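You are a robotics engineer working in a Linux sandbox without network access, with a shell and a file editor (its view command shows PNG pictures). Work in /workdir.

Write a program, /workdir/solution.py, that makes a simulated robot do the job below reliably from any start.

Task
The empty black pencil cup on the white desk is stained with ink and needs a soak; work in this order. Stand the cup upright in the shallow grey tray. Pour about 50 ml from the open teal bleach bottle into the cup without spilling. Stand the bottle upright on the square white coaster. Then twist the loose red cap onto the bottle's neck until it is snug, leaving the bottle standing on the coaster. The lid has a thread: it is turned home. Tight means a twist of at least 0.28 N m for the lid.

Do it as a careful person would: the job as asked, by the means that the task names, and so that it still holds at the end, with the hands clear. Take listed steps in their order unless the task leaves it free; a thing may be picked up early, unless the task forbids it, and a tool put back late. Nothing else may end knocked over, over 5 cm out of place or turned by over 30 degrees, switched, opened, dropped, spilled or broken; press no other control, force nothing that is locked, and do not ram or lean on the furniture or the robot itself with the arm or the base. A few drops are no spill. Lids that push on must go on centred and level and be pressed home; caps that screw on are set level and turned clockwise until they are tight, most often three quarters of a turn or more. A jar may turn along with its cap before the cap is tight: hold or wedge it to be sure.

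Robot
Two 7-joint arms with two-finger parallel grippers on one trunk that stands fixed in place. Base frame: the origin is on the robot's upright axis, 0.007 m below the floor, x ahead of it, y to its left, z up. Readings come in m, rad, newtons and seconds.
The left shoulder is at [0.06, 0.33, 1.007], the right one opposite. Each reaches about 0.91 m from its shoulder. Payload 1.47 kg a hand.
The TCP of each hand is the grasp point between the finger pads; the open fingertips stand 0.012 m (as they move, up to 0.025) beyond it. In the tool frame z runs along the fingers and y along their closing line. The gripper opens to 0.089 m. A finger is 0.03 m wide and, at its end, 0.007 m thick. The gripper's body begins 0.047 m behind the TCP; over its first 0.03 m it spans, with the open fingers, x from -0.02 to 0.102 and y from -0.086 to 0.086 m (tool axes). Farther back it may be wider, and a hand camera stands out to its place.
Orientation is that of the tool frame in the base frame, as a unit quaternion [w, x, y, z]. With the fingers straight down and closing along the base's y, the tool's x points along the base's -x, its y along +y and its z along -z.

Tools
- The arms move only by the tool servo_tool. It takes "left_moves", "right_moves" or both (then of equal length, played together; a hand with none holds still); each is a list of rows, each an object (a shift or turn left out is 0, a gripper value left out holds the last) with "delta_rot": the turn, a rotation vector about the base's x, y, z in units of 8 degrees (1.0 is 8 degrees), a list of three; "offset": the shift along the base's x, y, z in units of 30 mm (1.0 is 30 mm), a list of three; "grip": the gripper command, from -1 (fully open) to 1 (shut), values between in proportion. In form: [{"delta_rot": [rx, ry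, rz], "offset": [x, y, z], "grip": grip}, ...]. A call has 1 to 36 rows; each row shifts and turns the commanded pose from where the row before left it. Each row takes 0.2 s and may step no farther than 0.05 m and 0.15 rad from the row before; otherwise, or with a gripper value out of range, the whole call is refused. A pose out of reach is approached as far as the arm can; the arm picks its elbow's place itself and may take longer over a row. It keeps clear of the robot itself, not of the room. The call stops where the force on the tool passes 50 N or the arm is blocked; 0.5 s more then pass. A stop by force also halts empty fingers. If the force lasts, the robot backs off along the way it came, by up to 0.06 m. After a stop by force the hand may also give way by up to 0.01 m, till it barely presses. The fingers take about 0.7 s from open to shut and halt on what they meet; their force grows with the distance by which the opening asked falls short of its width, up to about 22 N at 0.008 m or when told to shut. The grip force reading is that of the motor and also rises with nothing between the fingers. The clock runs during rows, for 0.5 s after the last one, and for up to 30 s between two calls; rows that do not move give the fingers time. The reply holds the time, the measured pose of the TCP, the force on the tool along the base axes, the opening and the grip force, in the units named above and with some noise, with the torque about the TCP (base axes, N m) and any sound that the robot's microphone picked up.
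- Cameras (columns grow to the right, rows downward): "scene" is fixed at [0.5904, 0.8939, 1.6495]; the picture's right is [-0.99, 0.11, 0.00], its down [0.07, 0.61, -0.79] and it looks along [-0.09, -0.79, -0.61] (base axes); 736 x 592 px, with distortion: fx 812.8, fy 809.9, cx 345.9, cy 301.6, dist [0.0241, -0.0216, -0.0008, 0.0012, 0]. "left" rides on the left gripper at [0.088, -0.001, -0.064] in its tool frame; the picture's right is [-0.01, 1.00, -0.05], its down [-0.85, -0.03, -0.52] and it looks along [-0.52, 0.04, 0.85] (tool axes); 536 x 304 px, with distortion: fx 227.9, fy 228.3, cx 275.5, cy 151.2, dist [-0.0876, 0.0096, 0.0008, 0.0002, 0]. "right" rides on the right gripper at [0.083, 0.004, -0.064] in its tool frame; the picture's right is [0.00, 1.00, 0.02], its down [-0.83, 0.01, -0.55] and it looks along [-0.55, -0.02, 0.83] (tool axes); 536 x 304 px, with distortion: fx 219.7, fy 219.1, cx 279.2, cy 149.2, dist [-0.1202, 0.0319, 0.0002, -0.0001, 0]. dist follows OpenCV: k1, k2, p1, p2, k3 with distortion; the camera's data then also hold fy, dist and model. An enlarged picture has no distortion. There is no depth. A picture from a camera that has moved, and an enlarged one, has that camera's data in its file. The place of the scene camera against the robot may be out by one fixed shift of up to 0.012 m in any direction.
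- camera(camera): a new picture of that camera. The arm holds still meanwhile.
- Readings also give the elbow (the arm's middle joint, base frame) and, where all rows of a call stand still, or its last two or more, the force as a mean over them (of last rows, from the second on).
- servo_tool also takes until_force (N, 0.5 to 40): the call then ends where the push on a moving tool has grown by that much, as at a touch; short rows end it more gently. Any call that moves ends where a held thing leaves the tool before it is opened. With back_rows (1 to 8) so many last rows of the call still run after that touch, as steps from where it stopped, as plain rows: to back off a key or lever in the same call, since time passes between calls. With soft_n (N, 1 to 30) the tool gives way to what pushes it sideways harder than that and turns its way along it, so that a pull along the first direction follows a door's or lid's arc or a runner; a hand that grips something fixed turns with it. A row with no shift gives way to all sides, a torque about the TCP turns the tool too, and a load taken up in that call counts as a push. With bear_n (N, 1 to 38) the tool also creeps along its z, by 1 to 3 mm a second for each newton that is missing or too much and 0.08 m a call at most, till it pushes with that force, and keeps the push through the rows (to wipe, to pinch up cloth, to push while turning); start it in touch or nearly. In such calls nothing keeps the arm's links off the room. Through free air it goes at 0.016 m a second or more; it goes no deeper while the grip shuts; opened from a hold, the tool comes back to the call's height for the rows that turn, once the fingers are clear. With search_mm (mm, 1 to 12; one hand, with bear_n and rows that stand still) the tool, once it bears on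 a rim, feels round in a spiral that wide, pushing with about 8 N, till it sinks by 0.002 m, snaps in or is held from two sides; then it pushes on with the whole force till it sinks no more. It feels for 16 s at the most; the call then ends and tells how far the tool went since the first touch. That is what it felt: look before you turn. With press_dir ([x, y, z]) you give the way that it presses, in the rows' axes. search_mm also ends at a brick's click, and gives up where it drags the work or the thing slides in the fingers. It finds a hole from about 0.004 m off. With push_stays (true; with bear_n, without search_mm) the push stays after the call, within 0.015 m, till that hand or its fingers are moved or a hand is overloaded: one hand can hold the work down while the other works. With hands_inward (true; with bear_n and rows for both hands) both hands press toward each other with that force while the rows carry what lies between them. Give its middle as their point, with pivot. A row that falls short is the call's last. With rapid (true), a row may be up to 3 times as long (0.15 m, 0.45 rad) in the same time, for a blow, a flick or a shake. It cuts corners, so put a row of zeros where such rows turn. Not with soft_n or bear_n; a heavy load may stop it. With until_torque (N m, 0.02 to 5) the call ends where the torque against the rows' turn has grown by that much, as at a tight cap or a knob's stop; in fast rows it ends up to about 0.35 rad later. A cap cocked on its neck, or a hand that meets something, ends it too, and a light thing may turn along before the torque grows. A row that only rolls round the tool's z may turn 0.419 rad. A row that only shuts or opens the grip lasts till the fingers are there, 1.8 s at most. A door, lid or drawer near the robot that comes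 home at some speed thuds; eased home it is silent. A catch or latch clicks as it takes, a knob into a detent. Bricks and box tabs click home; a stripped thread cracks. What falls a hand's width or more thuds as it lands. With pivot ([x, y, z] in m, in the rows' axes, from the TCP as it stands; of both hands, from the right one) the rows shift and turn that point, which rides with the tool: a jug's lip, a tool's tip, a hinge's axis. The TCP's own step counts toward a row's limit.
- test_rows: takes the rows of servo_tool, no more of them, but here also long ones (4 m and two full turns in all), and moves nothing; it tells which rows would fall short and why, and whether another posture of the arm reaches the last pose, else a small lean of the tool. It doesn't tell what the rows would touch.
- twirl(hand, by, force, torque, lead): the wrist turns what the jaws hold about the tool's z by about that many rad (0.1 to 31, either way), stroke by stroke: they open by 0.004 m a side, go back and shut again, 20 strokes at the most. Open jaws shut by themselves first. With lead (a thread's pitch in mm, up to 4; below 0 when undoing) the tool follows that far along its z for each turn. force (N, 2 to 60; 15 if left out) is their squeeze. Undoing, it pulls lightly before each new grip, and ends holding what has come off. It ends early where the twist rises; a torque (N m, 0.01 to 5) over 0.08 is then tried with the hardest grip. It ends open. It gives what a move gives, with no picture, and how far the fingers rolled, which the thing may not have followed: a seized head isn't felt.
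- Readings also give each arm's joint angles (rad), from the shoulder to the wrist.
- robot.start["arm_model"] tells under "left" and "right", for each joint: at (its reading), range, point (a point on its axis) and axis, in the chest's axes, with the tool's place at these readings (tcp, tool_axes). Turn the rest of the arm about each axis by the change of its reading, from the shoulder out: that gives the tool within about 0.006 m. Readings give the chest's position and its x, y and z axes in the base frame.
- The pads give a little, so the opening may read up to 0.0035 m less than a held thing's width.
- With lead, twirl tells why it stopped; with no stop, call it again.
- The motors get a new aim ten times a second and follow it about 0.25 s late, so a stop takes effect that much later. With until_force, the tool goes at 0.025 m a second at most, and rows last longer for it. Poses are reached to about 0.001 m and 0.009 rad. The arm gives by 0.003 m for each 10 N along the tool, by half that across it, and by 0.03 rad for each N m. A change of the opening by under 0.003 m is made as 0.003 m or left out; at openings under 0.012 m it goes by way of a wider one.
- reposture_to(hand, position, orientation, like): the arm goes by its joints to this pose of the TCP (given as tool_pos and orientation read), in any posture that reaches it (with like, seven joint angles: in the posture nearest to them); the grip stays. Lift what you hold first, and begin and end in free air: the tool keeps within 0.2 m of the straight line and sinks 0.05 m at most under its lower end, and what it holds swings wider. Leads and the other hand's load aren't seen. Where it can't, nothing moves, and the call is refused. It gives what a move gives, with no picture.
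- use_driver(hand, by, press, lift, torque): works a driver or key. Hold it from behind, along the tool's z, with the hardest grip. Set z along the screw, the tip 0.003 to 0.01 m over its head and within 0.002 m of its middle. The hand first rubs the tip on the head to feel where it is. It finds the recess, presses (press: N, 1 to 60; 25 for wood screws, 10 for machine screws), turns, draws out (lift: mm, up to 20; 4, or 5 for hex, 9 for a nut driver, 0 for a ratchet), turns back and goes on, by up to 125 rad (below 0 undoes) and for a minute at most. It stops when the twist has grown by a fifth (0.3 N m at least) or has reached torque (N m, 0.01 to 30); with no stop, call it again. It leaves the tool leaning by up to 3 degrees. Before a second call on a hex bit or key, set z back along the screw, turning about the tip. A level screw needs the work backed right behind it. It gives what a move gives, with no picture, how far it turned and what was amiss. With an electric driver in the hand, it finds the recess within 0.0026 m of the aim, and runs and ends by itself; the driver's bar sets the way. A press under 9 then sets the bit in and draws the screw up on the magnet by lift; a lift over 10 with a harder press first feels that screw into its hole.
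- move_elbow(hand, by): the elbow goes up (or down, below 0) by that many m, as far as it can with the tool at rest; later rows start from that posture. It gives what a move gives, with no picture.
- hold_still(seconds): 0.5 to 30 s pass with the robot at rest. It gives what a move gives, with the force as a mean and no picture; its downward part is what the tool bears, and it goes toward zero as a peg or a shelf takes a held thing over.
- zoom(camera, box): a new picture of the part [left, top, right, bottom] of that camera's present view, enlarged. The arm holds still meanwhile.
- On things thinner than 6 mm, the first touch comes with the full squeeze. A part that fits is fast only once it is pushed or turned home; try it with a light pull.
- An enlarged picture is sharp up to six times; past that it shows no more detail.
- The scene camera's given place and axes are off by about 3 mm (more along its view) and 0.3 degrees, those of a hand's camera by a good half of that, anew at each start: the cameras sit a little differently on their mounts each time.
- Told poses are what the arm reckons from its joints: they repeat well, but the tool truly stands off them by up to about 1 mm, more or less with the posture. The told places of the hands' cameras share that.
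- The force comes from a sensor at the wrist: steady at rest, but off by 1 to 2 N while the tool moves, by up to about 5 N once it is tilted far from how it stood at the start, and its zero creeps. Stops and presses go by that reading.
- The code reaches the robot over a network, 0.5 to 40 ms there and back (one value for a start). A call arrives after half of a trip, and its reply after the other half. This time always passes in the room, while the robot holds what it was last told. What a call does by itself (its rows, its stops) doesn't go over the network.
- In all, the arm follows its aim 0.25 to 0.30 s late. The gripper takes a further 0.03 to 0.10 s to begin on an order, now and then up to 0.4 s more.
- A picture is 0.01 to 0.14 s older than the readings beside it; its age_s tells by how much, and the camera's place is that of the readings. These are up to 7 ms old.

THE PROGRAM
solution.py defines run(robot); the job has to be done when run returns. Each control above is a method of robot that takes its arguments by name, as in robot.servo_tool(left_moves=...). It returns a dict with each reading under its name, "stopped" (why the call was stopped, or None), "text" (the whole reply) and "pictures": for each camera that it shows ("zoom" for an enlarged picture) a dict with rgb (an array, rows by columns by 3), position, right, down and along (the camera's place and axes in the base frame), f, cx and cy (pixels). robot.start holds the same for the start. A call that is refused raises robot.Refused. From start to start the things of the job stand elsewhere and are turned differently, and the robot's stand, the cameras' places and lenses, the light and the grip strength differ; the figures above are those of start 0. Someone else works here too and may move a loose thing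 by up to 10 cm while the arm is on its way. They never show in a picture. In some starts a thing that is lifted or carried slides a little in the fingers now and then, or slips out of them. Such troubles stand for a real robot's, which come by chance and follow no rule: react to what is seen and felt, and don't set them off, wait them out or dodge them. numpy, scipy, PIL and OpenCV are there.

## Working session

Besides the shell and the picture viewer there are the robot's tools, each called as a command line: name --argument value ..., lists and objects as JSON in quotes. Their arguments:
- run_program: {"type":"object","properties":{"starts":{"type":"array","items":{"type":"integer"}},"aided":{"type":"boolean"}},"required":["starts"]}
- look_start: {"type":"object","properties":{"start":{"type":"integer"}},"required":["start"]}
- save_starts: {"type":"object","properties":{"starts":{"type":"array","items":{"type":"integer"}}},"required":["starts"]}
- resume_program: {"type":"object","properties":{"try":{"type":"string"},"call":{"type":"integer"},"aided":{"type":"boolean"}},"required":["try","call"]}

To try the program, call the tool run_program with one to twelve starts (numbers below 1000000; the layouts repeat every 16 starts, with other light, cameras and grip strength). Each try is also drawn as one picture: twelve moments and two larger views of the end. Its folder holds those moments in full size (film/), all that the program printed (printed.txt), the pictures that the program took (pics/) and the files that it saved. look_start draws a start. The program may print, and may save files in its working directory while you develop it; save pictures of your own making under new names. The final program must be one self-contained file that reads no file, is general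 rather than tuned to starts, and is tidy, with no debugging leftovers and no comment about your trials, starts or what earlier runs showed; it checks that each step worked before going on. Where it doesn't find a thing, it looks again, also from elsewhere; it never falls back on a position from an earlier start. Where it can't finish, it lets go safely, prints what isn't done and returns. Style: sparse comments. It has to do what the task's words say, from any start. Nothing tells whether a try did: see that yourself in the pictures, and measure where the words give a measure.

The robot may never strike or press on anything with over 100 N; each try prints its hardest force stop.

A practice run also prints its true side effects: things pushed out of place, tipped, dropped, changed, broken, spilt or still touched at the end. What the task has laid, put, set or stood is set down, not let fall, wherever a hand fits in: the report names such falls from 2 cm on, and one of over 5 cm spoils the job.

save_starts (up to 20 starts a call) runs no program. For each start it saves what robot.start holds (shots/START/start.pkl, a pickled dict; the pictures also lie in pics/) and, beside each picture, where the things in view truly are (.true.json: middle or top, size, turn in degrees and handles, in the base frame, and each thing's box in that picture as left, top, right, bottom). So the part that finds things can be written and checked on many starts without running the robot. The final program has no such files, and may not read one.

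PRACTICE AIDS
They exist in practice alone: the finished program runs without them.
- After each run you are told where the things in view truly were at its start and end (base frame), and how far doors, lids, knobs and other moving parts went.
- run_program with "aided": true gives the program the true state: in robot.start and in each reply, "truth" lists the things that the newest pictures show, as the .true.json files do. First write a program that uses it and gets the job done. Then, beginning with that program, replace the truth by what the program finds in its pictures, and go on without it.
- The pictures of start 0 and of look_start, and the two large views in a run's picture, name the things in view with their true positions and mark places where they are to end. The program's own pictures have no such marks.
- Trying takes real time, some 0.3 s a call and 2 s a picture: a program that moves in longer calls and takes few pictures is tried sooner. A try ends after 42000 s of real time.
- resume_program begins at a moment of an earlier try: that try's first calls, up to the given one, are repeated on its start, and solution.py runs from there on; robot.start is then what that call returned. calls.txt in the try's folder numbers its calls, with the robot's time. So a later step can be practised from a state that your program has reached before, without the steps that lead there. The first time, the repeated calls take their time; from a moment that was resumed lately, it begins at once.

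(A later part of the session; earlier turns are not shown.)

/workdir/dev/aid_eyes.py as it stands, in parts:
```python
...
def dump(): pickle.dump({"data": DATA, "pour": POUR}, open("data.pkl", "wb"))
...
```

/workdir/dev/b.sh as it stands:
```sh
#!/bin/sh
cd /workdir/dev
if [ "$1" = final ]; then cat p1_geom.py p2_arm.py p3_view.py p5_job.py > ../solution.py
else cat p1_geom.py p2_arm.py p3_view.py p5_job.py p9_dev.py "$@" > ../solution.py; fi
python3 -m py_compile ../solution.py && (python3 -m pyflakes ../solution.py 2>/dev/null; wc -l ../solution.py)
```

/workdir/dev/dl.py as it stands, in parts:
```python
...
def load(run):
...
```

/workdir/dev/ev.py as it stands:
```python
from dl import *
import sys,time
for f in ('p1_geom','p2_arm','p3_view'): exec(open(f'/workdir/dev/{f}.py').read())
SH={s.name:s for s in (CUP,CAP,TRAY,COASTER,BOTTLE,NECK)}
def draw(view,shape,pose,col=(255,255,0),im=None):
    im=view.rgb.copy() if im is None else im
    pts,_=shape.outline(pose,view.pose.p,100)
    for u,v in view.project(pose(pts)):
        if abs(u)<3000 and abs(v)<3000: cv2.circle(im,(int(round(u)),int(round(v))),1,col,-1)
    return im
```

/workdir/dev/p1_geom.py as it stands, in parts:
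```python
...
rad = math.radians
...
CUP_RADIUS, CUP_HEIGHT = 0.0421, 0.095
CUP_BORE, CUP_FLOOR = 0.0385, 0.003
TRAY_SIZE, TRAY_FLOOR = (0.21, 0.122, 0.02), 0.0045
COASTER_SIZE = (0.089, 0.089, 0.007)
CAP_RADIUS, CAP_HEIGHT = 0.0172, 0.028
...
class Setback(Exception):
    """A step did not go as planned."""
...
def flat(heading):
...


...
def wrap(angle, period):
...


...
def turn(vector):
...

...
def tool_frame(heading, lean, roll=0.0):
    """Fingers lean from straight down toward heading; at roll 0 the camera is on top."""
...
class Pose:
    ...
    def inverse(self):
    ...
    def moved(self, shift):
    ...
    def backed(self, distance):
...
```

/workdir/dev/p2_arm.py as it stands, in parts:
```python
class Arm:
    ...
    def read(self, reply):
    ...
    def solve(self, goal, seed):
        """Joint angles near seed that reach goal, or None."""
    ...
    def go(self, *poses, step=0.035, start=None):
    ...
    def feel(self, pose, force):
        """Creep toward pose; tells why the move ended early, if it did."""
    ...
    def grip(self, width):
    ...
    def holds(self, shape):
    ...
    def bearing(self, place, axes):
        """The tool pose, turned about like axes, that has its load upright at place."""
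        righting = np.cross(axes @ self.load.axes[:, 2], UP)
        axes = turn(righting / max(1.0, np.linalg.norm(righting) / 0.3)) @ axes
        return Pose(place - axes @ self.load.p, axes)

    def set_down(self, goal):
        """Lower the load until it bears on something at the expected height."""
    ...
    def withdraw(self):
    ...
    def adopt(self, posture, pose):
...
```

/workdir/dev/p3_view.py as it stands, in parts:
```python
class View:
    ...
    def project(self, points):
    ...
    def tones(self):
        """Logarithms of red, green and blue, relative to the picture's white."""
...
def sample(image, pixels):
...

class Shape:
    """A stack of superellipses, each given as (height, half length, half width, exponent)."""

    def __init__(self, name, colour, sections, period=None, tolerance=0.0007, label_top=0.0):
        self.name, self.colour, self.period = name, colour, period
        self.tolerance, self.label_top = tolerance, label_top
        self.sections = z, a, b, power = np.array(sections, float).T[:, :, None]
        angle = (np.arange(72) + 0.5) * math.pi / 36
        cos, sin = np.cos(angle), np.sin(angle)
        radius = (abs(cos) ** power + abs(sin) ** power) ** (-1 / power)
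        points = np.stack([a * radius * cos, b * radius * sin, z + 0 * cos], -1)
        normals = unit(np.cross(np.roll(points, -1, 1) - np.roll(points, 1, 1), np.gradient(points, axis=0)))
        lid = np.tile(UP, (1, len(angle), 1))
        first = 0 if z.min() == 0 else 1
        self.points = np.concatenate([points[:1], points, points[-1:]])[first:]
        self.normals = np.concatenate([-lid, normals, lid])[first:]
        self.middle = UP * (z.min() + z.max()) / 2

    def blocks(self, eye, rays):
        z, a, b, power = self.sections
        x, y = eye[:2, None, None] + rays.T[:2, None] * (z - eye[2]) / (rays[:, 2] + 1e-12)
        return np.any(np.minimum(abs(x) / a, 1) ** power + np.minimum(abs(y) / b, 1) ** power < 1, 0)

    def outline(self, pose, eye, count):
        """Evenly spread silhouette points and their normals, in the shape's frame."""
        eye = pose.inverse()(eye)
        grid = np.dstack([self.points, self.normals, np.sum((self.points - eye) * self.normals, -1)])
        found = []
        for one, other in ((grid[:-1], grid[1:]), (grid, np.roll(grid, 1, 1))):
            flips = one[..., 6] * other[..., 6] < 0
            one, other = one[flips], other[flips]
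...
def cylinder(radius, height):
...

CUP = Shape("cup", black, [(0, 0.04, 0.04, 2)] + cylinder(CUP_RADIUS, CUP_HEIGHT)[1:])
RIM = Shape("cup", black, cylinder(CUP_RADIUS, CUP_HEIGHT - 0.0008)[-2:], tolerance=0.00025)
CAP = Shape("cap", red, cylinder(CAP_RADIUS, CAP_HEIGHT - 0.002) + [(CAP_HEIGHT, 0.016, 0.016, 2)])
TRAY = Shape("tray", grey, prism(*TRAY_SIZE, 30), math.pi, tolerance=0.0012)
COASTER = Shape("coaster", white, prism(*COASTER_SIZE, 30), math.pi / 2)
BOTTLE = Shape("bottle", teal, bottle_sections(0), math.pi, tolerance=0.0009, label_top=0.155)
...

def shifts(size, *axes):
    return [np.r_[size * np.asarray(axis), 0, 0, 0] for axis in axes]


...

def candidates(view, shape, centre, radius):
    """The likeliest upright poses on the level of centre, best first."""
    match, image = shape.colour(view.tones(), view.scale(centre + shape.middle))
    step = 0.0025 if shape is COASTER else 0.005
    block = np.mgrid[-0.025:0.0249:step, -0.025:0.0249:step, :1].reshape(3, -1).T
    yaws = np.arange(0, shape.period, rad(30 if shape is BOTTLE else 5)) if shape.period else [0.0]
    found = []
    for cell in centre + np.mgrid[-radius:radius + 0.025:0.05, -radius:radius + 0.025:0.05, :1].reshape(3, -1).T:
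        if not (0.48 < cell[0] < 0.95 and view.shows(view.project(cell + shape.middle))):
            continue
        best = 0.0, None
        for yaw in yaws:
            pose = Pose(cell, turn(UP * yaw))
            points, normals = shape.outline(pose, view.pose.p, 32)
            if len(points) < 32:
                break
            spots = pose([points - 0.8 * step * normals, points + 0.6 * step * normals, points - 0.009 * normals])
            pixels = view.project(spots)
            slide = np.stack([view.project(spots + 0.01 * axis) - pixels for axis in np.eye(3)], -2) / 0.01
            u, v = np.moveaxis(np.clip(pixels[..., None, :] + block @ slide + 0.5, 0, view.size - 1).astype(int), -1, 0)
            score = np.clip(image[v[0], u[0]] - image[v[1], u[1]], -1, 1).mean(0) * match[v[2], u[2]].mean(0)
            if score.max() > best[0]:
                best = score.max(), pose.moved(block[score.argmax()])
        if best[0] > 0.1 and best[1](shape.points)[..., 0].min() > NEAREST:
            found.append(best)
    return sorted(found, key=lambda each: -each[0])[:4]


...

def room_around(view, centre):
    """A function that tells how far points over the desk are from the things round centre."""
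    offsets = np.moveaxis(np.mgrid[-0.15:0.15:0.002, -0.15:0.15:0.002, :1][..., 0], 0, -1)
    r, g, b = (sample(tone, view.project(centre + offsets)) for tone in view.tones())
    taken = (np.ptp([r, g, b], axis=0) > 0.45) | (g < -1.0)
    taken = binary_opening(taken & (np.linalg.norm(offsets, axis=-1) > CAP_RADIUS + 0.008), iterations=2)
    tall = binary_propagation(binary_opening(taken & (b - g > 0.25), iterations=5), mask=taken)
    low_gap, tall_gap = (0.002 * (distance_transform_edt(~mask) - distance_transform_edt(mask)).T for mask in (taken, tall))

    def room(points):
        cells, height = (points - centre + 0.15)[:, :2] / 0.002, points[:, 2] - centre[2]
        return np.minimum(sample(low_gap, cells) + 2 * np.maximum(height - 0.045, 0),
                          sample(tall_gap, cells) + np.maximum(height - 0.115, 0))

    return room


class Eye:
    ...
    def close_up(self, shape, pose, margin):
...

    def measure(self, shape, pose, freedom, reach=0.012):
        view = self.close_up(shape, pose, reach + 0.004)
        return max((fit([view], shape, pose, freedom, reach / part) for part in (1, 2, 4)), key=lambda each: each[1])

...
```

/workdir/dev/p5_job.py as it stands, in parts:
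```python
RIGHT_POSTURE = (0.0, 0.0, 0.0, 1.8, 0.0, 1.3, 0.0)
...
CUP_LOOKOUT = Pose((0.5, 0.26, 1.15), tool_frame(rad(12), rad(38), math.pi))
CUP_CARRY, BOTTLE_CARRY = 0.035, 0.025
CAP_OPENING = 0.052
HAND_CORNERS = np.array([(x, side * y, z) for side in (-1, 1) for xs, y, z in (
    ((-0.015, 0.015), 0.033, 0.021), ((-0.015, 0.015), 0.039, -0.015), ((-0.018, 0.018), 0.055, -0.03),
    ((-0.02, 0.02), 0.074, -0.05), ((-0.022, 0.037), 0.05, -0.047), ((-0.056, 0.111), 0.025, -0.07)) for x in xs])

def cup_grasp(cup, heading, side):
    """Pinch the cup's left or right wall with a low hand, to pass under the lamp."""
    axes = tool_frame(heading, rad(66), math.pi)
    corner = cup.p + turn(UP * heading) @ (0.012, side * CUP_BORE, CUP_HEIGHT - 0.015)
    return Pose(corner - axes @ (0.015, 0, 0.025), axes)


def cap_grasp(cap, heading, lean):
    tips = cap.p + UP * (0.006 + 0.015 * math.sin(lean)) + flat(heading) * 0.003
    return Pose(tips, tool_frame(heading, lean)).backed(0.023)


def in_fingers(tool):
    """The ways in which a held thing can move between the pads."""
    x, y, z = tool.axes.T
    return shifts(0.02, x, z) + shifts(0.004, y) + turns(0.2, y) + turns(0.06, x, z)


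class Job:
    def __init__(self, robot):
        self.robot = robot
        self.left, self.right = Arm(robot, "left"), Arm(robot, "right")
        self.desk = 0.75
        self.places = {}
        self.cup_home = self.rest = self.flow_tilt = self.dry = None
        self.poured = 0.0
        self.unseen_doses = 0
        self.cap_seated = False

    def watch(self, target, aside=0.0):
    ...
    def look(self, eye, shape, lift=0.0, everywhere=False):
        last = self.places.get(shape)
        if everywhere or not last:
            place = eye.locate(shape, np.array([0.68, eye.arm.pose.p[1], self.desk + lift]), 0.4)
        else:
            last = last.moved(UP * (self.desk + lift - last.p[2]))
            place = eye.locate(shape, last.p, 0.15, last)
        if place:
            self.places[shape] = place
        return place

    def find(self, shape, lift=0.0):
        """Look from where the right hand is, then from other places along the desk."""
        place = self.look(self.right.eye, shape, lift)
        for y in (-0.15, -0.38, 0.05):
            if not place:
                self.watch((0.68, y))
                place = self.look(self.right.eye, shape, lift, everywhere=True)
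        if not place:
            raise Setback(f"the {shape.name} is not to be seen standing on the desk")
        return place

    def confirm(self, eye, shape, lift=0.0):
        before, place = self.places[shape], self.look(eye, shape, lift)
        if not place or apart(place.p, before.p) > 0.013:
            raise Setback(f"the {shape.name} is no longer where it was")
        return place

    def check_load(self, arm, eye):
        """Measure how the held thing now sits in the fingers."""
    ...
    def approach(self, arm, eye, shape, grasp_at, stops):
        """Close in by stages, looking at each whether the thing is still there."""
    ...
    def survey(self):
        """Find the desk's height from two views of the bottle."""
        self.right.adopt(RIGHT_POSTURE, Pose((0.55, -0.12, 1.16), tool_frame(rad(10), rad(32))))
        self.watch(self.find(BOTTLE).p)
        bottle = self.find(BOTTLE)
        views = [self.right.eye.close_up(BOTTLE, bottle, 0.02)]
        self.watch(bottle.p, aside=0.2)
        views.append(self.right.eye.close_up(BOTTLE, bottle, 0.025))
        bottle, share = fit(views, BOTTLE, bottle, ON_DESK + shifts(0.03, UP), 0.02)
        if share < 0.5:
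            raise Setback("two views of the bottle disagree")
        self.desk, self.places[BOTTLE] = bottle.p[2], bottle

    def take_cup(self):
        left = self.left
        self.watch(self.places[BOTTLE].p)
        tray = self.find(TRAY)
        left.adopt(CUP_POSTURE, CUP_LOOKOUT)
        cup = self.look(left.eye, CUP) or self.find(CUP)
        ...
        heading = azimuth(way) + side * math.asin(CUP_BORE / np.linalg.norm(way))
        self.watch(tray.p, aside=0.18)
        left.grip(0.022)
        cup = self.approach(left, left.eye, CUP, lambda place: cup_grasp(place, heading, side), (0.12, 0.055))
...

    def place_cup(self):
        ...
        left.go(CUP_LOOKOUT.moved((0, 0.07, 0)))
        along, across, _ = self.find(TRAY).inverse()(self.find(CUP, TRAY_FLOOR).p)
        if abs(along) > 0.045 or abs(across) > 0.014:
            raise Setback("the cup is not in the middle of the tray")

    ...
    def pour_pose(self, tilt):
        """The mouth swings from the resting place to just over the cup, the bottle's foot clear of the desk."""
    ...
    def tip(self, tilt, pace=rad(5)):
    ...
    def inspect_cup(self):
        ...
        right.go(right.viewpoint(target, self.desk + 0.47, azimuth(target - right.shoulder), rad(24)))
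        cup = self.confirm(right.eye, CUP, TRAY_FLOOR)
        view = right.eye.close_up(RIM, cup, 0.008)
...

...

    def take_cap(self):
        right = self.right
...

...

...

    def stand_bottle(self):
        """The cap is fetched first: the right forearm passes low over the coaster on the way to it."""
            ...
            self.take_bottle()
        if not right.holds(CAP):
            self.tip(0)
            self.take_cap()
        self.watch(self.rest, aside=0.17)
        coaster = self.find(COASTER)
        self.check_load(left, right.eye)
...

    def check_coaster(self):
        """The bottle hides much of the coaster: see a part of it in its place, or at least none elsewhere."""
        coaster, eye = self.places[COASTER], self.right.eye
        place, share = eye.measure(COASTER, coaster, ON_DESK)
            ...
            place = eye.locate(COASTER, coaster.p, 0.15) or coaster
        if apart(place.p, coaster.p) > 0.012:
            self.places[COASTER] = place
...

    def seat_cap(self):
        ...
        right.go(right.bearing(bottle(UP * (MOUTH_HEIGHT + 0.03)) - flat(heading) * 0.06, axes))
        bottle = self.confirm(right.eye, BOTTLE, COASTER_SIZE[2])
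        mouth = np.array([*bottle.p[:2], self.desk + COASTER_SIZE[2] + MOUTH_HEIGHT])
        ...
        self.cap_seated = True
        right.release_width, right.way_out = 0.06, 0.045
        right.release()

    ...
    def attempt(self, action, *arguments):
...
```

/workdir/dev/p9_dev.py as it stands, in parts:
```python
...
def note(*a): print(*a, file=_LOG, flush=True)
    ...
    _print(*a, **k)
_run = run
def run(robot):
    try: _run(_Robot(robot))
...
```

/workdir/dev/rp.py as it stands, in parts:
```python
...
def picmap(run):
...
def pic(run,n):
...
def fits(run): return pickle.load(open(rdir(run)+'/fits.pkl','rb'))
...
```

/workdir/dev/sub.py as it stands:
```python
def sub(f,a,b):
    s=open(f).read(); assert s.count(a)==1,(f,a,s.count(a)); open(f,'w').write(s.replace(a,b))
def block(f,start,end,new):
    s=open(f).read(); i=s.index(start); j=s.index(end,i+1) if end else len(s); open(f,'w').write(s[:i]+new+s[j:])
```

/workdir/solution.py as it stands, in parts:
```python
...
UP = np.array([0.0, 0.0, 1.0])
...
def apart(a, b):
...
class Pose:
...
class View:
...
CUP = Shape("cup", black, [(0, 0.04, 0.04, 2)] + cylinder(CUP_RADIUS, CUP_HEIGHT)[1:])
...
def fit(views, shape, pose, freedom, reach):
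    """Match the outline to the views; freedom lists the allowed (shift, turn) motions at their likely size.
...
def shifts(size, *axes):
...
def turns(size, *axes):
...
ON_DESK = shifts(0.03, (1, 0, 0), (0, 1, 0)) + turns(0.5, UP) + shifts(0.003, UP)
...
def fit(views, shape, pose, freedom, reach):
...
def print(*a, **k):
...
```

View /tmp/m.png

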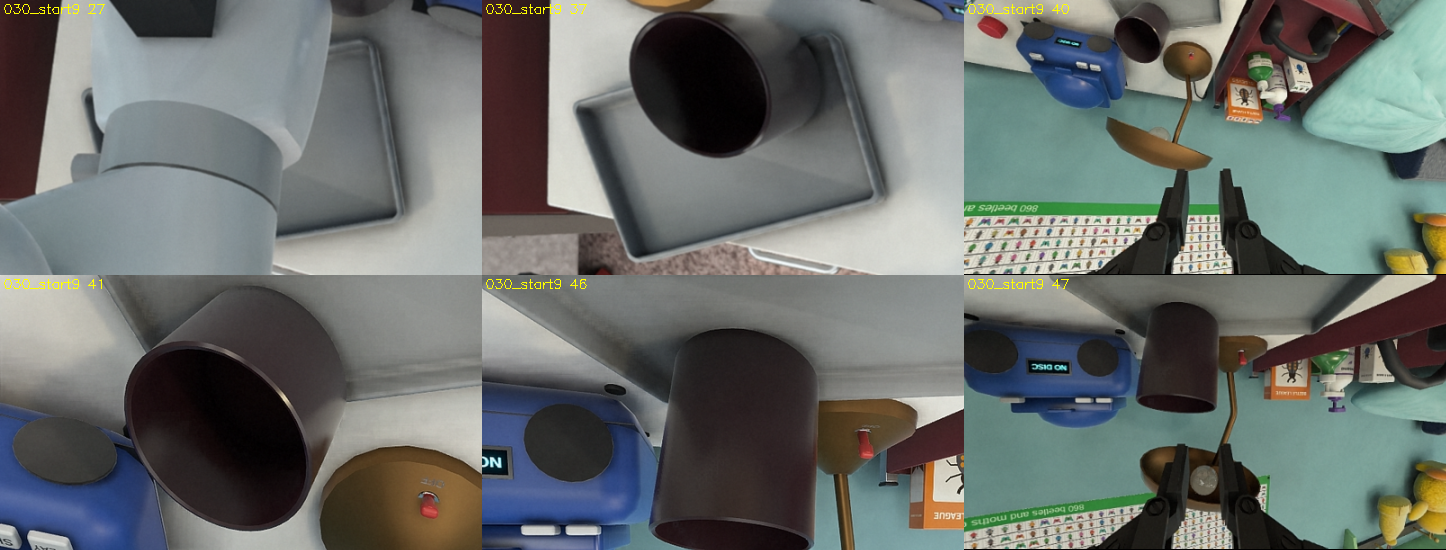

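```bash
cd /workdir/dev; cat > /tmp/t.py <<'E'
import sys; sys.path.insert(0,'/workdir/dev')
from rp import *
import time
W=ON_DESK+turns(.3,(1,0,0),(0,1,0))+shifts(.008,UP)
ims=[];lab=[]
for r in ['030_start9','030_start12','030_start20','029_start20','026_start22','029_start23','026_start15','026_start17']:
    seen=set()
    for f in fits(r):
        t=f['truth']
        if f['shape']!='CUP' or f['n'] in seen or not f['where'].endswith('take_cup>look') or f['n']>60: continue
        g=Pose(*f['guess'])
        if apart(g.p,t['centre'])>.03: continue
        seen.add(f['n']); V=View(pic(r,f['n'])); s=''
        for k in (.016,.008,.004):
            p,q=fit([V],CUP,g,W,k); s+=' | %.2f tilt %.0f %s'%(q,math.degrees(p.tilt),((p(CUP.middle)-t['centre'])*1e3).round())
        print(r,f['n'],'zoom' in picmap(r)[f['n']],t['tilt'],s)
E
python3 /tmp/t.py; cat x_raw.py; head -c 600 ../runs/027_start13/solution.py >/dev/null; python3 - <<'E'
import pickle
s=pickle.load(open('/workdir/shots/100/start.pkl','rb')); print(list(s))
E
```

```text
030_start9 13 False 0  | 0.93 tilt 1 [ 4. -5. -2.] | 0.93 tilt 1 [ 4. -5. -2.] | 0.93 tilt 1 [ 4. -5. -2.]
030_start9 14 True 0  | 0.77 tilt 1 [ 0. -6.  5.] | 0.75 tilt 1 [ 0. -6.  5.] | 0.76 tilt 0 [ 0. -5.  5.]
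030_start9 40 False 17  | 0.77 tilt 15 [ 9. -4. -9.] | 0.75 tilt 15 [10. -4. -9.] | 0.74 tilt 15 [ 9. -4. -9.]
030_start9 41 True 17  | 0.70 tilt 16 [ 0. -4.  2.] | 0.73 tilt 14 [ 6. -4. -6.] | 0.72 tilt 14 [ 6. -4. -6.]
030_start9 42 True 17  | 0.69 tilt 16 [ 0. -4.  2.] | 0.71 tilt 14 [ 6. -4. -6.] | 0.71 tilt 14 [ 6. -4. -6.]
030_start9 58 True 17  | 0.64 tilt 15 [ 3. -2. -1.] | 0.69 tilt 14 [ 7. -3. -6.] | 0.28 tilt 4 [ 19.  -2. -14.]
030_start9 59 False 17  | 0.76 tilt 15 [ 9. -5. -9.] | 0.75 tilt 15 [ 9. -5. -9.] | 0.76 tilt 15 [ 9. -5. -9.]
030_start9 60 True 17  | 0.73 tilt 16 [-1. -3.  3.] | 0.72 tilt 16 [-1. -3.  3.] | 0.48 tilt 8 [ 4. -9. -4.]
030_start12 14 False 0  | 0.94 tilt 1 [ 7. -5. -5.] | 0.94 tilt 1 [ 7. -5. -5.] | 0.94 tilt 1 [ 7. -5. -5.]
030_start12 15 True 0  | 0.82 tilt 1 [-1. -4.  4.] | 0.82 tilt 1 [-1. -4.  4.] | 0.82 tilt 1 [-1. -4.  4.]
030_start20 13 False 0  | 0.89 tilt 2 [ 0. -2.  0.] | 0.89 tilt 2 [ 0. -2.  0.] | 0.89 tilt 2 [ 0. -2.  0.]
030_start20 14 True 0  | 0.72 tilt 1 [-2. -1.  4.] | 0.73 tilt 1 [-2. -1.  4.] | 0.73 tilt 1 [-2. -1.  4.]
029_start20 13 False 0  | 0.91 tilt 1 [ 1. -2.  0.] | 0.91 tilt 1 [ 1. -2.  0.] | 0.91 tilt 1 [ 1. -2.  0.]
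029_start20 14 True 0  | 0.74 tilt 1 [-2. -1.  3.] | 0.73 tilt 1 [-2. -1.  3.] | 0.74 tilt 1 [-2. -1.  3.]
029_start20 28 True 0  | 0.71 tilt 3 [-3. -1.  3.] | 0.76 tilt 2 [-2. -1.  3.] | 0.26 tilt 1 [-15.  -1.   2.]
026_start22 13 False 0  | 0.85 tilt 1 [ 3. -4. -6.] | 0.85 tilt 1 [ 3. -4. -6.] | 0.85 tilt 1 [ 3. -4. -6.]
026_start22 14 True 0  | 0.78 tilt 1 [-3. -1. -1.] | 0.74 tilt 1 [-3. -1. -1.] | 0.77 tilt 0 [-3. -1. -1.]
026_start22 34 False 0  | 0.81 tilt 2 [-1. -3. -5.] | 0.81 tilt 2 [-1. -3. -5.] | 0.81 tilt 2 [-1. -3. -5.]
026_start22 35 True 0  | 0.76 tilt 1 [-5. -1.  0.] | 0.76 tilt 1 [-5. -1.  0.] | 0.75 tilt 1 [-5. -1.  0.]
029_start23 13 False 0  | 0.93 tilt 0 [ 8. -0. -6.] | 0.93 tilt 0 [ 8. -0. -6.] | 0.93 tilt 0 [ 8. -0. -6.]
029_start23 14 True 0  | 0.77 tilt 1 [0. 1. 2.] | 0.77 tilt 1 [0. 1. 2.] | 0.77 tilt 1 [0. 1. 2.]
029_start23 30 True 0  | 0.76 tilt 1 [-0.  1.  3.] | 0.76 tilt 1 [-0.  1.  3.] | 0.76 tilt 1 [-0.  1.  3.]
026_start15 13 False 0  | 0.94 tilt 1 [ 3. -5. -3.] | 0.94 tilt 1 [ 3. -5. -3.] | 0.94 tilt 1 [ 3. -5. -3.]
026_start15 14 True 0  | 0.72 tilt 1 [-2. -3.  3.] | 0.75 tilt 1 [-2. -3.  3.] | 0.75 tilt 1 [-2. -3.  3.]
026_start17 14 False 0  | 0.91 tilt 0 [ 4. -2. -6.] | 0.91 tilt 0 [ 4. -2. -6.] | 0.89 tilt 1 [ 4. -2. -6.]
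026_start17 15 True 0  | 0.80 tilt 2 [-2. -2.  1.] | 0.80 tilt 2 [-2. -2.  1.] | 0.80 tilt 2 [-2. -2.  1.]

class Raw(Arm):
    def __init__(self, robot, name):
        self.robot, self.name = robot, name
        self.read(robot.hold_still(seconds=0.5))
    def jump(self, pose, like):
        x, y, z, w = Rotation.from_matrix(pose.axes).as_quat().tolist()
        print(self.read(self.robot.reposture_to(hand=self.name, position=pose.p.tolist(), orientation=[w, x, y, z], like=list(like)))["stopped"])

['stopped', 'text', 'clock', 'left_tool_pos', 'left_orientation', 'left_wrist_force', 'left_torque', 'left_opening', 'left_grasp_force', 'left_joint angles', 'left_elbow', 'right_tool_pos', 'right_orientation', 'right_wrist_force', 'right_torque', 'right_opening', 'right_grasp_force', 'right_joint angles', 'right_elbow', 'chest position', 'chest axes', 'pictures', 'arm_model']
```

```bash
cd /workdir/dev
python3 rp.py 4 0.75 029_start27:138 140 144 146 160 162 166 168 141 163 159 171 && echo ok
```

```text
Traceback (most recent call last):
  File "/workdir/dev/rp.py", line 21, in <module>
    else: ims.append(pic(run,int(a))['rgb']); lab.append(f'{run} {a}')
                     ~~~^^^^^^^^^^^^
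  File "/workdir/dev/rp.py", line 11, in pic
    f=picmap(run)[n]; j=json.load(open(f[:-4]+'.json')); j['rgb']=cv2.imread(f)[...,::-1].copy(); return j
      ~~~~~~~~~~~^^^
KeyError: 171
```

```bash
cd /workdir/dev; python3 rp.py 4 0.75 029_start27:138 140 144 146 160 162 166 168 141 163 159 && echo ok
```

```text
ok
```

View /tmp/m.png

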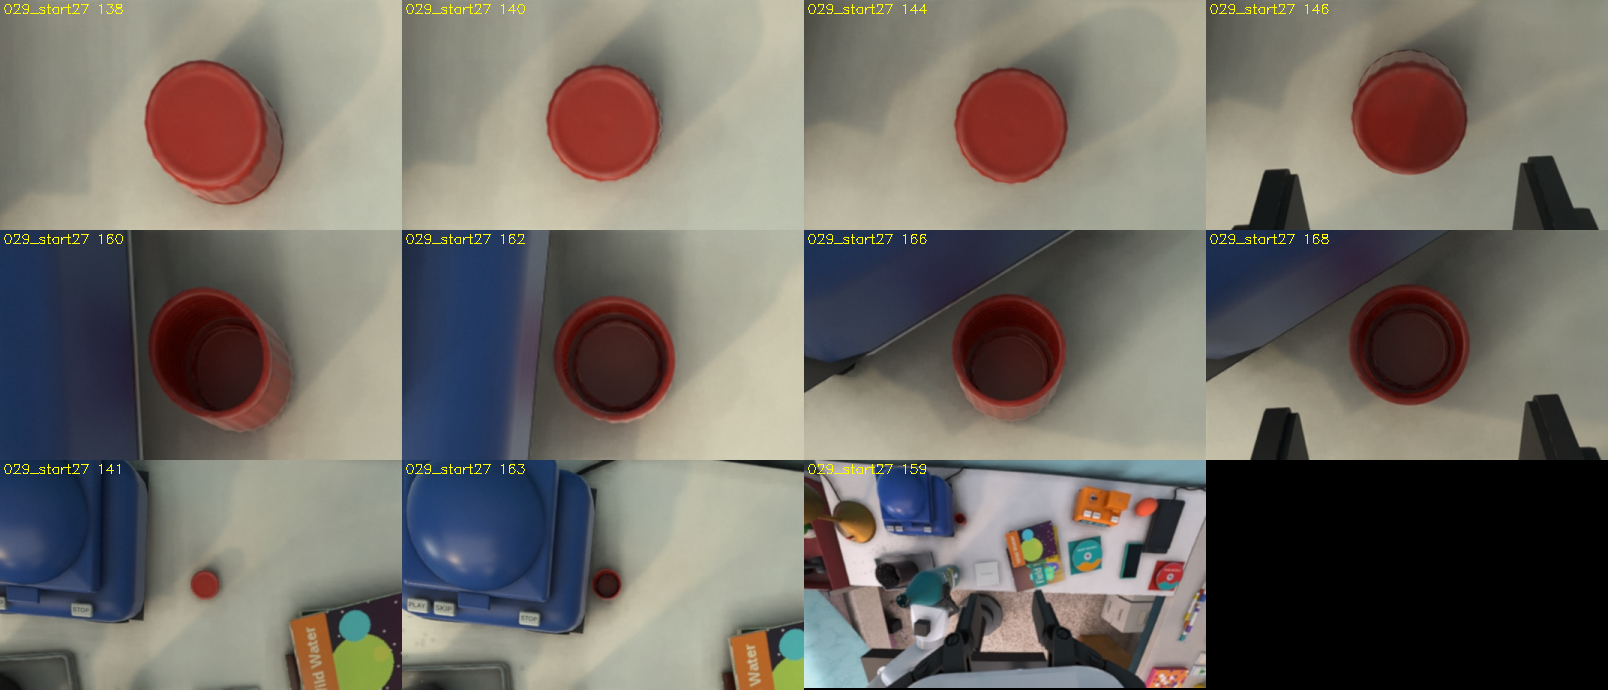

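```bash
cd /workdir/dev; python3 - <<'E'
from sub import *
f='p3_view.py'
# move the freedom helpers above Shape
s=open(f).read(); i=s.index('def shifts('); j=s.index('def candidates(')
helpers=s[i:j]; s=s[:i]+s[j:]; s=s.replace('class Shape:',helpers+'class Shape:'); open(f,'w').write(s)
block(f,'    def __init__(self, name, colour, sections','        self.sections = z','''    def __init__(self, name, colour, sections, period=None, tolerance=0.0007, label_top=0.0, leans=False, lies=False):
        self.name, self.colour, self.period = name, colour, period
        self.tolerance, self.label_top = tolerance, label_top
''')
sub(f,'''        self.middle = UP * (z.min() + z.max()) / 2
''','''        self.middle = UP * (z.min() + z.max()) / 2
        self.freedom = ON_DESK + (turns(0.3, (1, 0, 0), (0, 1, 0)) + shifts(0.008, UP) if leans else [])
        sides = [turn(flat(yaw) * math.pi / 2) for yaw in np.radians((0, 45, 90, 135))] if lies else []
        self.stances = [Pose(self.middle, axes) @ Pose(-self.middle) for axes in [np.eye(3)] + sides]

    def lowest(self, pose):
        return pose(self.points)[..., 2].min()

    def resting(self, pose, level):
        """The pose let down onto level, and set upright if it nearly is."""
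        if pose.tilt < rad(8):
            pose = Pose(pose(self.middle), turn(UP * pose.yaw))
        return pose.moved(UP * (level - self.lowest(pose)))
''')
sub(f,"cylinder(CUP_RADIUS, CUP_HEIGHT)[1:])","cylinder(CUP_RADIUS, CUP_HEIGHT)[1:], leans=True)")
sub(f,"[(CAP_HEIGHT, 0.016, 0.016, 2)])","[(CAP_HEIGHT, 0.016, 0.016, 2)], lies=True)")
sub(f,"def room_around(",'''def closed_end_up(view, cap):
    """An open end shows darker inside than on its rim."""
    ring = np.array([flat(angle) for angle in np.arange(0, 6.2, 0.1)])
    radii = np.array([0.004, 0.008, 0.012, 0.0158])[:, None, None]
    *inside, rim = sample(view.tones()[0], view.project(cap(radii * ring + UP * CAP_HEIGHT))).mean(1)
    return cap.tilt < 0.1 and np.mean(inside) > rim - 0.16


def room_around(''')
block(f,'    def measure(',None,'''    def measure(self, shape, pose, freedom, reach=0.012, stances=1):
        view = self.close_up(shape, pose, reach + 0.004)
        return max((fit([view], shape, pose @ stance, freedom, reach / part)
                    for stance in shape.stances[:stances] for part in (1, 2, 4)), key=lambda each: each[1])

    def locate(self, shape, centre, radius, expected=None):
        """The pose of a thing that rests on the level of centre, or None."""
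        best, share = self.measure(shape, expected, ON_DESK) if expected else (None, 0.0)
        if share < 0.55:
            if best and apart(best.p, expected.p) < 0.006:
                share += 0.1
            view = self.view()
            rough = [(score, *fit([view], shape, pose, shape.freedom, 0.008))
                     for score, pose in candidates(view, shape, centre, radius)]
            for _, pose, _ in sorted(rough, key=lambda each: -each[0] * each[2])[:2]:
                if share < 0.7:
                    other = self.measure(shape, pose, shape.freedom, 0.008, len(shape.stances))
                    best, share = max((best, share), other, key=lambda each: each[1])
        return shape.resting(best, centre[2]) if share >= 0.4 else None
''')

f='p2_arm.py'
sub(f,'''        righting = np.cross(axes @ self.load.axes[:, 2], UP)
        axes = turn(righting / max(1.0, np.linalg.norm(righting) / 0.3)) @ axes
''','''        righting = np.cross(axes @ self.load.axes[:, 2], UP)
        size = max(np.linalg.norm(righting), 1e-9)
        axes = turn(righting / size * math.asin(min(size, 0.5))) @ axes
''')

f='p5_job.py'
block(f,'def cup_grasp','def in_fingers','''def cup_grasp(cup, heading, side):
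    """Pinch the cup's left or right wall with a low hand, to pass under the lamp."""
    axis = cup.axes[:, 2]
    facing = Pose(cup.p, turn(np.cross(UP, axis)) @ turn(UP * heading))
    lean = rad(66) + min(0.0, math.asin(axis @ flat(heading)))
    corner = Pose((0.012, side * CUP_BORE, CUP_HEIGHT - 0.015), tool_frame(0, lean, math.pi))
    return facing @ corner @ Pose((-0.015, 0, -0.025))


def cap_grasp(cap, heading, lean):
    """Close across the cap's axis, the fingertips a little above what it rests on."""
    x, y, _ = cap.axes[:, 2] @ tool_frame(heading, lean)
    roll = wrap(math.atan2(y, x), math.pi) if cap.tilt > 0.1 else 0.0
    grasp = Pose(cap(CAP.middle), tool_frame(heading, lean, roll))
    return grasp.backed((CAP.lowest(cap) + 0.008 - grasp(HAND_CORNERS)[:, 2].min()) / math.cos(lean))


''')
sub(f,"            last = last.moved(UP * (self.desk + lift - last.p[2]))\n            place = eye.locate(shape, last.p, 0.15, last)",
      "            place = eye.locate(shape, np.array([*last.p[:2], level]), 0.15, shape.resting(last, level))")
sub(f,"        last = self.places.get(shape)\n","        last, level = self.places.get(shape), self.desk + lift\n")
sub(f,"eye.arm.pose.p[1], self.desk + lift]), 0.4)","eye.arm.pose.p[1], level]), 0.4)")
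sub(f,"is not to be seen standing on the desk","is not to be seen on the desk")
sub(f,'''    def confirm(self, eye, shape, lift=0.0):
        before, place = self.places[shape], self.look(eye, shape, lift)
''','''    def triangulate(self, shape):
        """Two views, the last from straight above, tell at what height the thing rests."""
        place, views = self.find(shape), []
        for aside in (0.2, 0.02):
            self.watch(place.p, aside)
            views.append(self.right.eye.close_up(shape, place, 0.03))
        place, share = fit(views, shape, self.find(shape), ON_DESK + shifts(0.03, UP), 0.02)
        if share < 0.45:
            raise Setback(f"two views of the {shape.name} disagree")
        self.places[shape] = place
        return place

    def confirm(self, eye, shape):
        before = self.places[shape]
        place = self.look(eye, shape, shape.lowest(before) - self.desk)
''')
block(f,'        """Find the desk\'s height from two views','    def take_cup','''        self.right.adopt(RIGHT_POSTURE, Pose((0.55, -0.12, 1.16), tool_frame(rad(10), rad(32))))
        self.desk = self.triangulate(BOTTLE).p[2]

''')
sub(f,"self.confirm(right.eye, CUP, TRAY_FLOOR)","self.confirm(right.eye, CUP)")
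sub(f,"self.confirm(right.eye, BOTTLE, COASTER_SIZE[2])","self.confirm(right.eye, BOTTLE)")
sub(f,"        self.watch(tray.p, aside=0.18)\n","")
sub(f,"CUP_CARRY, BOTTLE_CARRY = 0.035, 0.025","CUP_CARRY, BOTTLE_CARRY = 0.03, 0.025")
sub(f,'''        along, across, _ = self.find(TRAY).inverse()(self.find(CUP, TRAY_FLOOR).p)
        if abs(along) > 0.045 or abs(across) > 0.014:
            raise Setback("the cup is not in the middle of the tray")''','''        cup = self.find(CUP, TRAY_FLOOR)
        along, across, _ = self.find(TRAY).inverse()(cup.p)
        if abs(along) > 0.045 or abs(across) > 0.014 or cup.tilt > 0.1:
            raise Setback("the cup does not stand in the middle of the tray")''')
block(f,'    def take_cap','    def stand_bottle','''    def pick_cap(self):
        """Take the cap however it lies; tells whether its closed end is up."""
        right = self.right
        self.watch((0.7, self.rest[1]), aside=0.2)
        cap = self.triangulate(CAP)
        upright = closed_end_up(right.eye.close_up(CAP, cap, 0.016), cap)
        level = max(self.desk, CAP.lowest(cap) - 0.003)
        cap = self.places[CAP] = CAP.resting(cap, level)
        room = room_around(right.eye.close_up(CAP, cap, 0.11), np.array([*cap(CAP.middle)[:2], level]))

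        def merit(choice):
            grasp = cap_grasp(cap, *choice)
            gap = min(room(grasp.backed(distance)(HAND_CORNERS)).min() for distance in (0, 0.02, 0.04))
            return min(gap, 0.015) - 0.004 * abs(choice[0] - rad(20)) - 0.008 * abs(choice[1] - rad(22) * upright)

        choices = [(rad(heading), rad(lean)) for heading in range(-20, 91, 10) for lean in (0, 14, 22, 30, 38)]
        for choice in sorted(choices, key=merit, reverse=True):
            grasp = cap_grasp(cap, *choice).moved((0.015, 0, 0))
            if all(right.solve(grasp.backed(distance), RIGHT_POSTURE) is not None for distance in (0, 0.14)):
                break
        else:
            raise Setback("the cap is out of reach")
        right.grip(CAP_OPENING)
        cap = self.approach(right, right.eye, CAP, lambda place: cap_grasp(place, *choice), (0.14, 0.045))
        right.grasp(CAP, cap, (0.026, 0.04))
        right.go(right.pose.moved(UP * 0.008), right.pose.backed(0.14), step=0.015)
        right.way_out = 0.0
        return upright

    def topple_cap(self):
        """Set the cap on its edge on the coaster, so that it falls over by a quarter turn."""
        right = self.right
        self.left.go(self.pour_pose(0).moved((0, 0.07, 0.012)), step=0.015)
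        self.watch(self.rest, aside=0.17)
        spot, axes = self.find(COASTER).p + UP * COASTER_SIZE[2], tool_frame(rad(15), rad(68))
        goal = Pose(spot + UP * 0.021 - axes @ right.load(CAP.middle), axes)
        right.go(goal.moved(UP * 0.12), goal.moved(UP * 0.015))
        right.set_down(goal)
        self.places[CAP], right.way_out = Pose(spot), 0.06
        right.withdraw()

    def take_cap(self):
        for _ in range(6):
            if not self.right.holds(CAP):
                self.cap_upright = False
                self.cap_upright = self.pick_cap()
            if self.cap_upright:
                return
            self.topple_cap()
        raise Setback("the cap does not come to stand closed end up")

''')
sub(f,"        self.cap_seated = False\n","        self.cap_upright = self.cap_seated = False\n")
sub(f,'''        if not right.holds(CAP):
            self.tip(0)
            self.take_cap()
''','''        if not right.holds(CAP):
            self.tip(0)
        self.take_cap()
        self.tip(0)
''')
block(f,'        coaster, eye = self.places[COASTER], self.right.eye','        if apart(place.p, coaster.p) > 0.012','''        coaster = self.places[COASTER]
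        place = self.right.eye.locate(COASTER, coaster.p, 0.15, coaster) or coaster
''')

# dev: save state at setbacks, resume from it
s=open('p9_dev.py').read()
s=s.replace("_run = run\n",'''class _P(pickle.Pickler):
    def persistent_id(self, o):
        if isinstance(o, _Robot): return "robot"
        if isinstance(o, (Shape, type)) and o.__module__ == __name__ or isinstance(o, tuple) and len(o) == 7:
            return next((k for k, v in globals().items() if v is o and not k.startswith("_")), None)
class _U(pickle.Unpickler):
    def persistent_load(self, k): return self.robot if k == "robot" else globals()[k]
_attempt = Job.attempt; _STEP = [None]
def _save_attempt(self, action, *a):
    if action.__name__ not in ("recover", "let_go"): _STEP[0] = action.__name__
    if action.__name__ != "<lambda>":
        with open("state_%d.pkl" % _N[0], "wb") as f:
            for arm in (self.left, self.right): arm.eye.lens.rgb = None
            _P(f).dump((_STEP[0], self.__dict__))
    return _attempt(self, action, *a)
Job.attempt = _save_attempt
_run = run
''')
open('p9_dev.py','w').write(s)
open('res.py','w').write('''"""res.py RUN CALL: write x_resume.py, which restores the saved program state; then ./b.sh x_resume.py"""
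import sys,base64
d=base64.b64encode(open(f'/workdir/runs/{sys.argv[1]}/state_{sys.argv[2]}.pkl','rb').read())
open('x_resume.py','w').write(f"""
import base64, io
def _restore(self, robot):
    u = _U(io.BytesIO(base64.b64decode({d}))); u.robot = robot
    step, state = u.load(); self.__dict__.update(state); _N[0] = {sys.argv[2]}
    names = ["survey", "place_cup", "pour", "stand_bottle", "close_bottle", "clear_hands"]
    for n in names[:names.index(step)]: setattr(Job, n, lambda self: None)
    self.attempt(self.recover)
Job.__init__ = _restore
""")
''')
E
cat > /tmp/t.py <<'E'
import sys; sys.path.insert(0,'/workdir/dev')
from rp import *
from multiprocessing import Pool
def one(r):
    seen=set(); s=r
    for f in fits(r):
        t=f['truth']
        if f['shape']!='CAP' or f['n'] in seen or not f['where'].endswith('take_cap>find>look') or 'zoom' not in picmap(r)[f['n']] or len(seen)>3: continue
        g=Pose(*f['got'])
        if not t or apart(g.p,t['centre'])>.02: continue
        seen.add(f['n']); V=View(pic(r,f['n']))
        o=[max((fit([V],CAP,g@st,ON_DESK,.008/k) for k in (1,2,4)),key=lambda e:e[1]) for st in CAP.stances]
        ring=np.array([flat(a) for a in np.arange(0,6.2,.1)]); *ins,rim=sample(V.tones()[0],V.project(o[0][0](np.array([.004,.008,.012,.0158])[:,None,None]*ring+UP*CAP_HEIGHT))).mean(1)
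        s+=' | %d up %.2f lie %.2f d %.2f'%(t['tilt'],o[0][1],max(e[1] for e in o[1:]),np.mean(ins)-rim)
    return s
runs=[os.path.basename(d) for d in sorted(glob.glob('/workdir/runs/02[369]*')) if os.path.exists(d+'/fits.pkl')]
print('\n'.join(Pool(2).map(one,runs)))
E
time python3 /tmp/t.py
```

```text
023_start4 | 0 up 0.97 lie 0.58 d -0.01 | 0 up 1.00 lie 0.56 d -0.02
023_start7 | 0 up 0.96 lie 0.59 d -0.00 | 0 up 1.00 lie 0.60 d 0.06
023_start8 | 0 up 0.93 lie 0.60 d -0.01 | 0 up 1.00 lie 0.61 d 0.04
023_start9 | 0 up 0.91 lie 0.61 d 0.08 | 0 up 1.00 lie 0.57 d -0.01
026_start10 | 0 up 0.97 lie 0.58 d -0.01 | 0 up 1.00 lie 0.64 d -0.02
026_start11 | 0 up 0.95 lie 0.56 d 0.00 | 0 up 1.00 lie 0.62 d -0.00
026_start12
026_start13 | 0 up 0.93 lie 0.59 d -0.02 | 0 up 1.00 lie 0.60 d 0.05
026_start14 | 0 up 0.97 lie 0.62 d 0.03 | 0 up 1.00 lie 0.58 d 0.10
026_start15 | 0 up 0.95 lie 0.54 d 0.00 | 0 up 1.00 lie 0.62 d -0.00
026_start16 | 0 up 0.93 lie 0.57 d 0.02 | 0 up 1.00 lie 0.53 d 0.09
026_start17 | 0 up 0.97 lie 0.60 d -0.00 | 0 up 1.00 lie 0.54 d 0.01
026_start19 | 0 up 0.96 lie 0.60 d -0.00 | 0 up 1.00 lie 0.60 d 0.05
026_start22 | 0 up 0.97 lie 0.58 d 0.01 | 0 up 1.00 lie 0.60 d 0.01
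029_start18 | 0 up 0.92 lie 0.66 d -0.03 | 0 up 1.00 lie 0.61 d 0.03
029_start20 | 0 up 0.91 lie 0.56 d 0.01 | 0 up 1.00 lie 0.56 d 0.01
029_start21 | 0 up 0.88 lie 0.59 d -0.01 | 0 up 1.00 lie 0.62 d -0.02
029_start23
029_start25 | 0 up 0.93 lie 0.60 d -0.05 | 0 up 1.00 lie 0.60 d -0.04
029_start27 | 0 up 0.96 lie 0.53 d 0.00 | 0 up 1.00 lie 0.54 d 0.02 | 179 up 0.90 lie 0.62 d -0.28 | 179 up 0.93 lie 0.51 d -0.29
029_start28 | 0 up 0.93 lie 0.59 d -0.03 | 0 up 1.00 lie 0.54 d 0.03
029_start29 | 0 up 0.93 lie 0.57 d -0.02 | 0 up 1.00 lie 0.63 d 0.05
real	0m7.258s
user	0m11.366s
sys	0m1.106s
```

```bash
cd /workdir/dev; python3 - <<'E'
from sub import *
f='p5_job.py'
sub(f,'''        """Take the cap however it lies; tells whether its closed end is up."""
        right = self.right
''','''        """Take the cap however it lies, from the side that leaves the hand most room."""
        right = self.right
        self.places.pop(CAP, None)
''')
sub(f,"        upright = closed_end_up","        self.cap_upright = closed_end_up")
sub(f,"rad(22) * upright)","rad(22) * self.cap_upright)")
sub(f,"        return upright\n","")
sub(f,'''                self.cap_upright = False
                self.cap_upright = self.pick_cap()
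''','''                self.pick_cap()
''')
sub(f,"        self.places[CAP], right.way_out = Pose(spot), 0.06\n","        right.way_out = 0.06\n")
E
cat > x_trouble.py <<'E'

# ---- practice harness: stage the states that troubles leave behind ----
_rng = np.random.default_rng()
_place_cup = Job.place_cup; _done = set()
def place_cup(self):
    left = self.left
    if "deep" not in _done:
        _done.add("deep"); self.take_cup()
        d = np.array([_rng.uniform(.05, .075), _rng.uniform(-.005, .02), 0]); note("PRINT STAGE deep", d)
        t = left.taken_at
        left.go(t.moved(UP * .008), t.moved(d + UP * .008), step=.012); left.feel(t.moved(d - UP * .005), 3); left.withdraw()
        left.go(CUP_LOOKOUT)
    if "rim" not in _done:
        _done.add("rim"); self.take_cup(); self.check_load(left, left.eye)
        tray = self.places[TRAY]; n = tray.axes[:, 1] * np.sign(tray.axes[0, 1]); k = _rng.choice([.04, .045, .08, .085]); note("PRINT STAGE rim", k)
        left.go(left.bearing(tray.p + n * k + UP * .028, left.taken_at.axes), step=.02); left.grip(.03); left.withdraw()
    _place_cup(self)
Job.place_cup = place_cup
def pour(self): pass
Job.pour = pour
_pick = Job.pick_cap
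def pick_cap(self):
    if "cap" not in _done:
        _done.add("cap"); _pick(self); r = self.right; note("PRINT STAGE cap drop")
        r.go(Pose(r.taken_at.p + (-.03, 0, _rng.uniform(.04, .08)), tool_frame(r.taken_at.yaw, _rng.uniform(.6, 1.1))))
        r.grip(.06); raise Setback("staged drop")
    _pick(self)
Job.pick_cap = pick_cap
E
./b.sh x_trouble.py
```

```text
1200 ../solution.py
```

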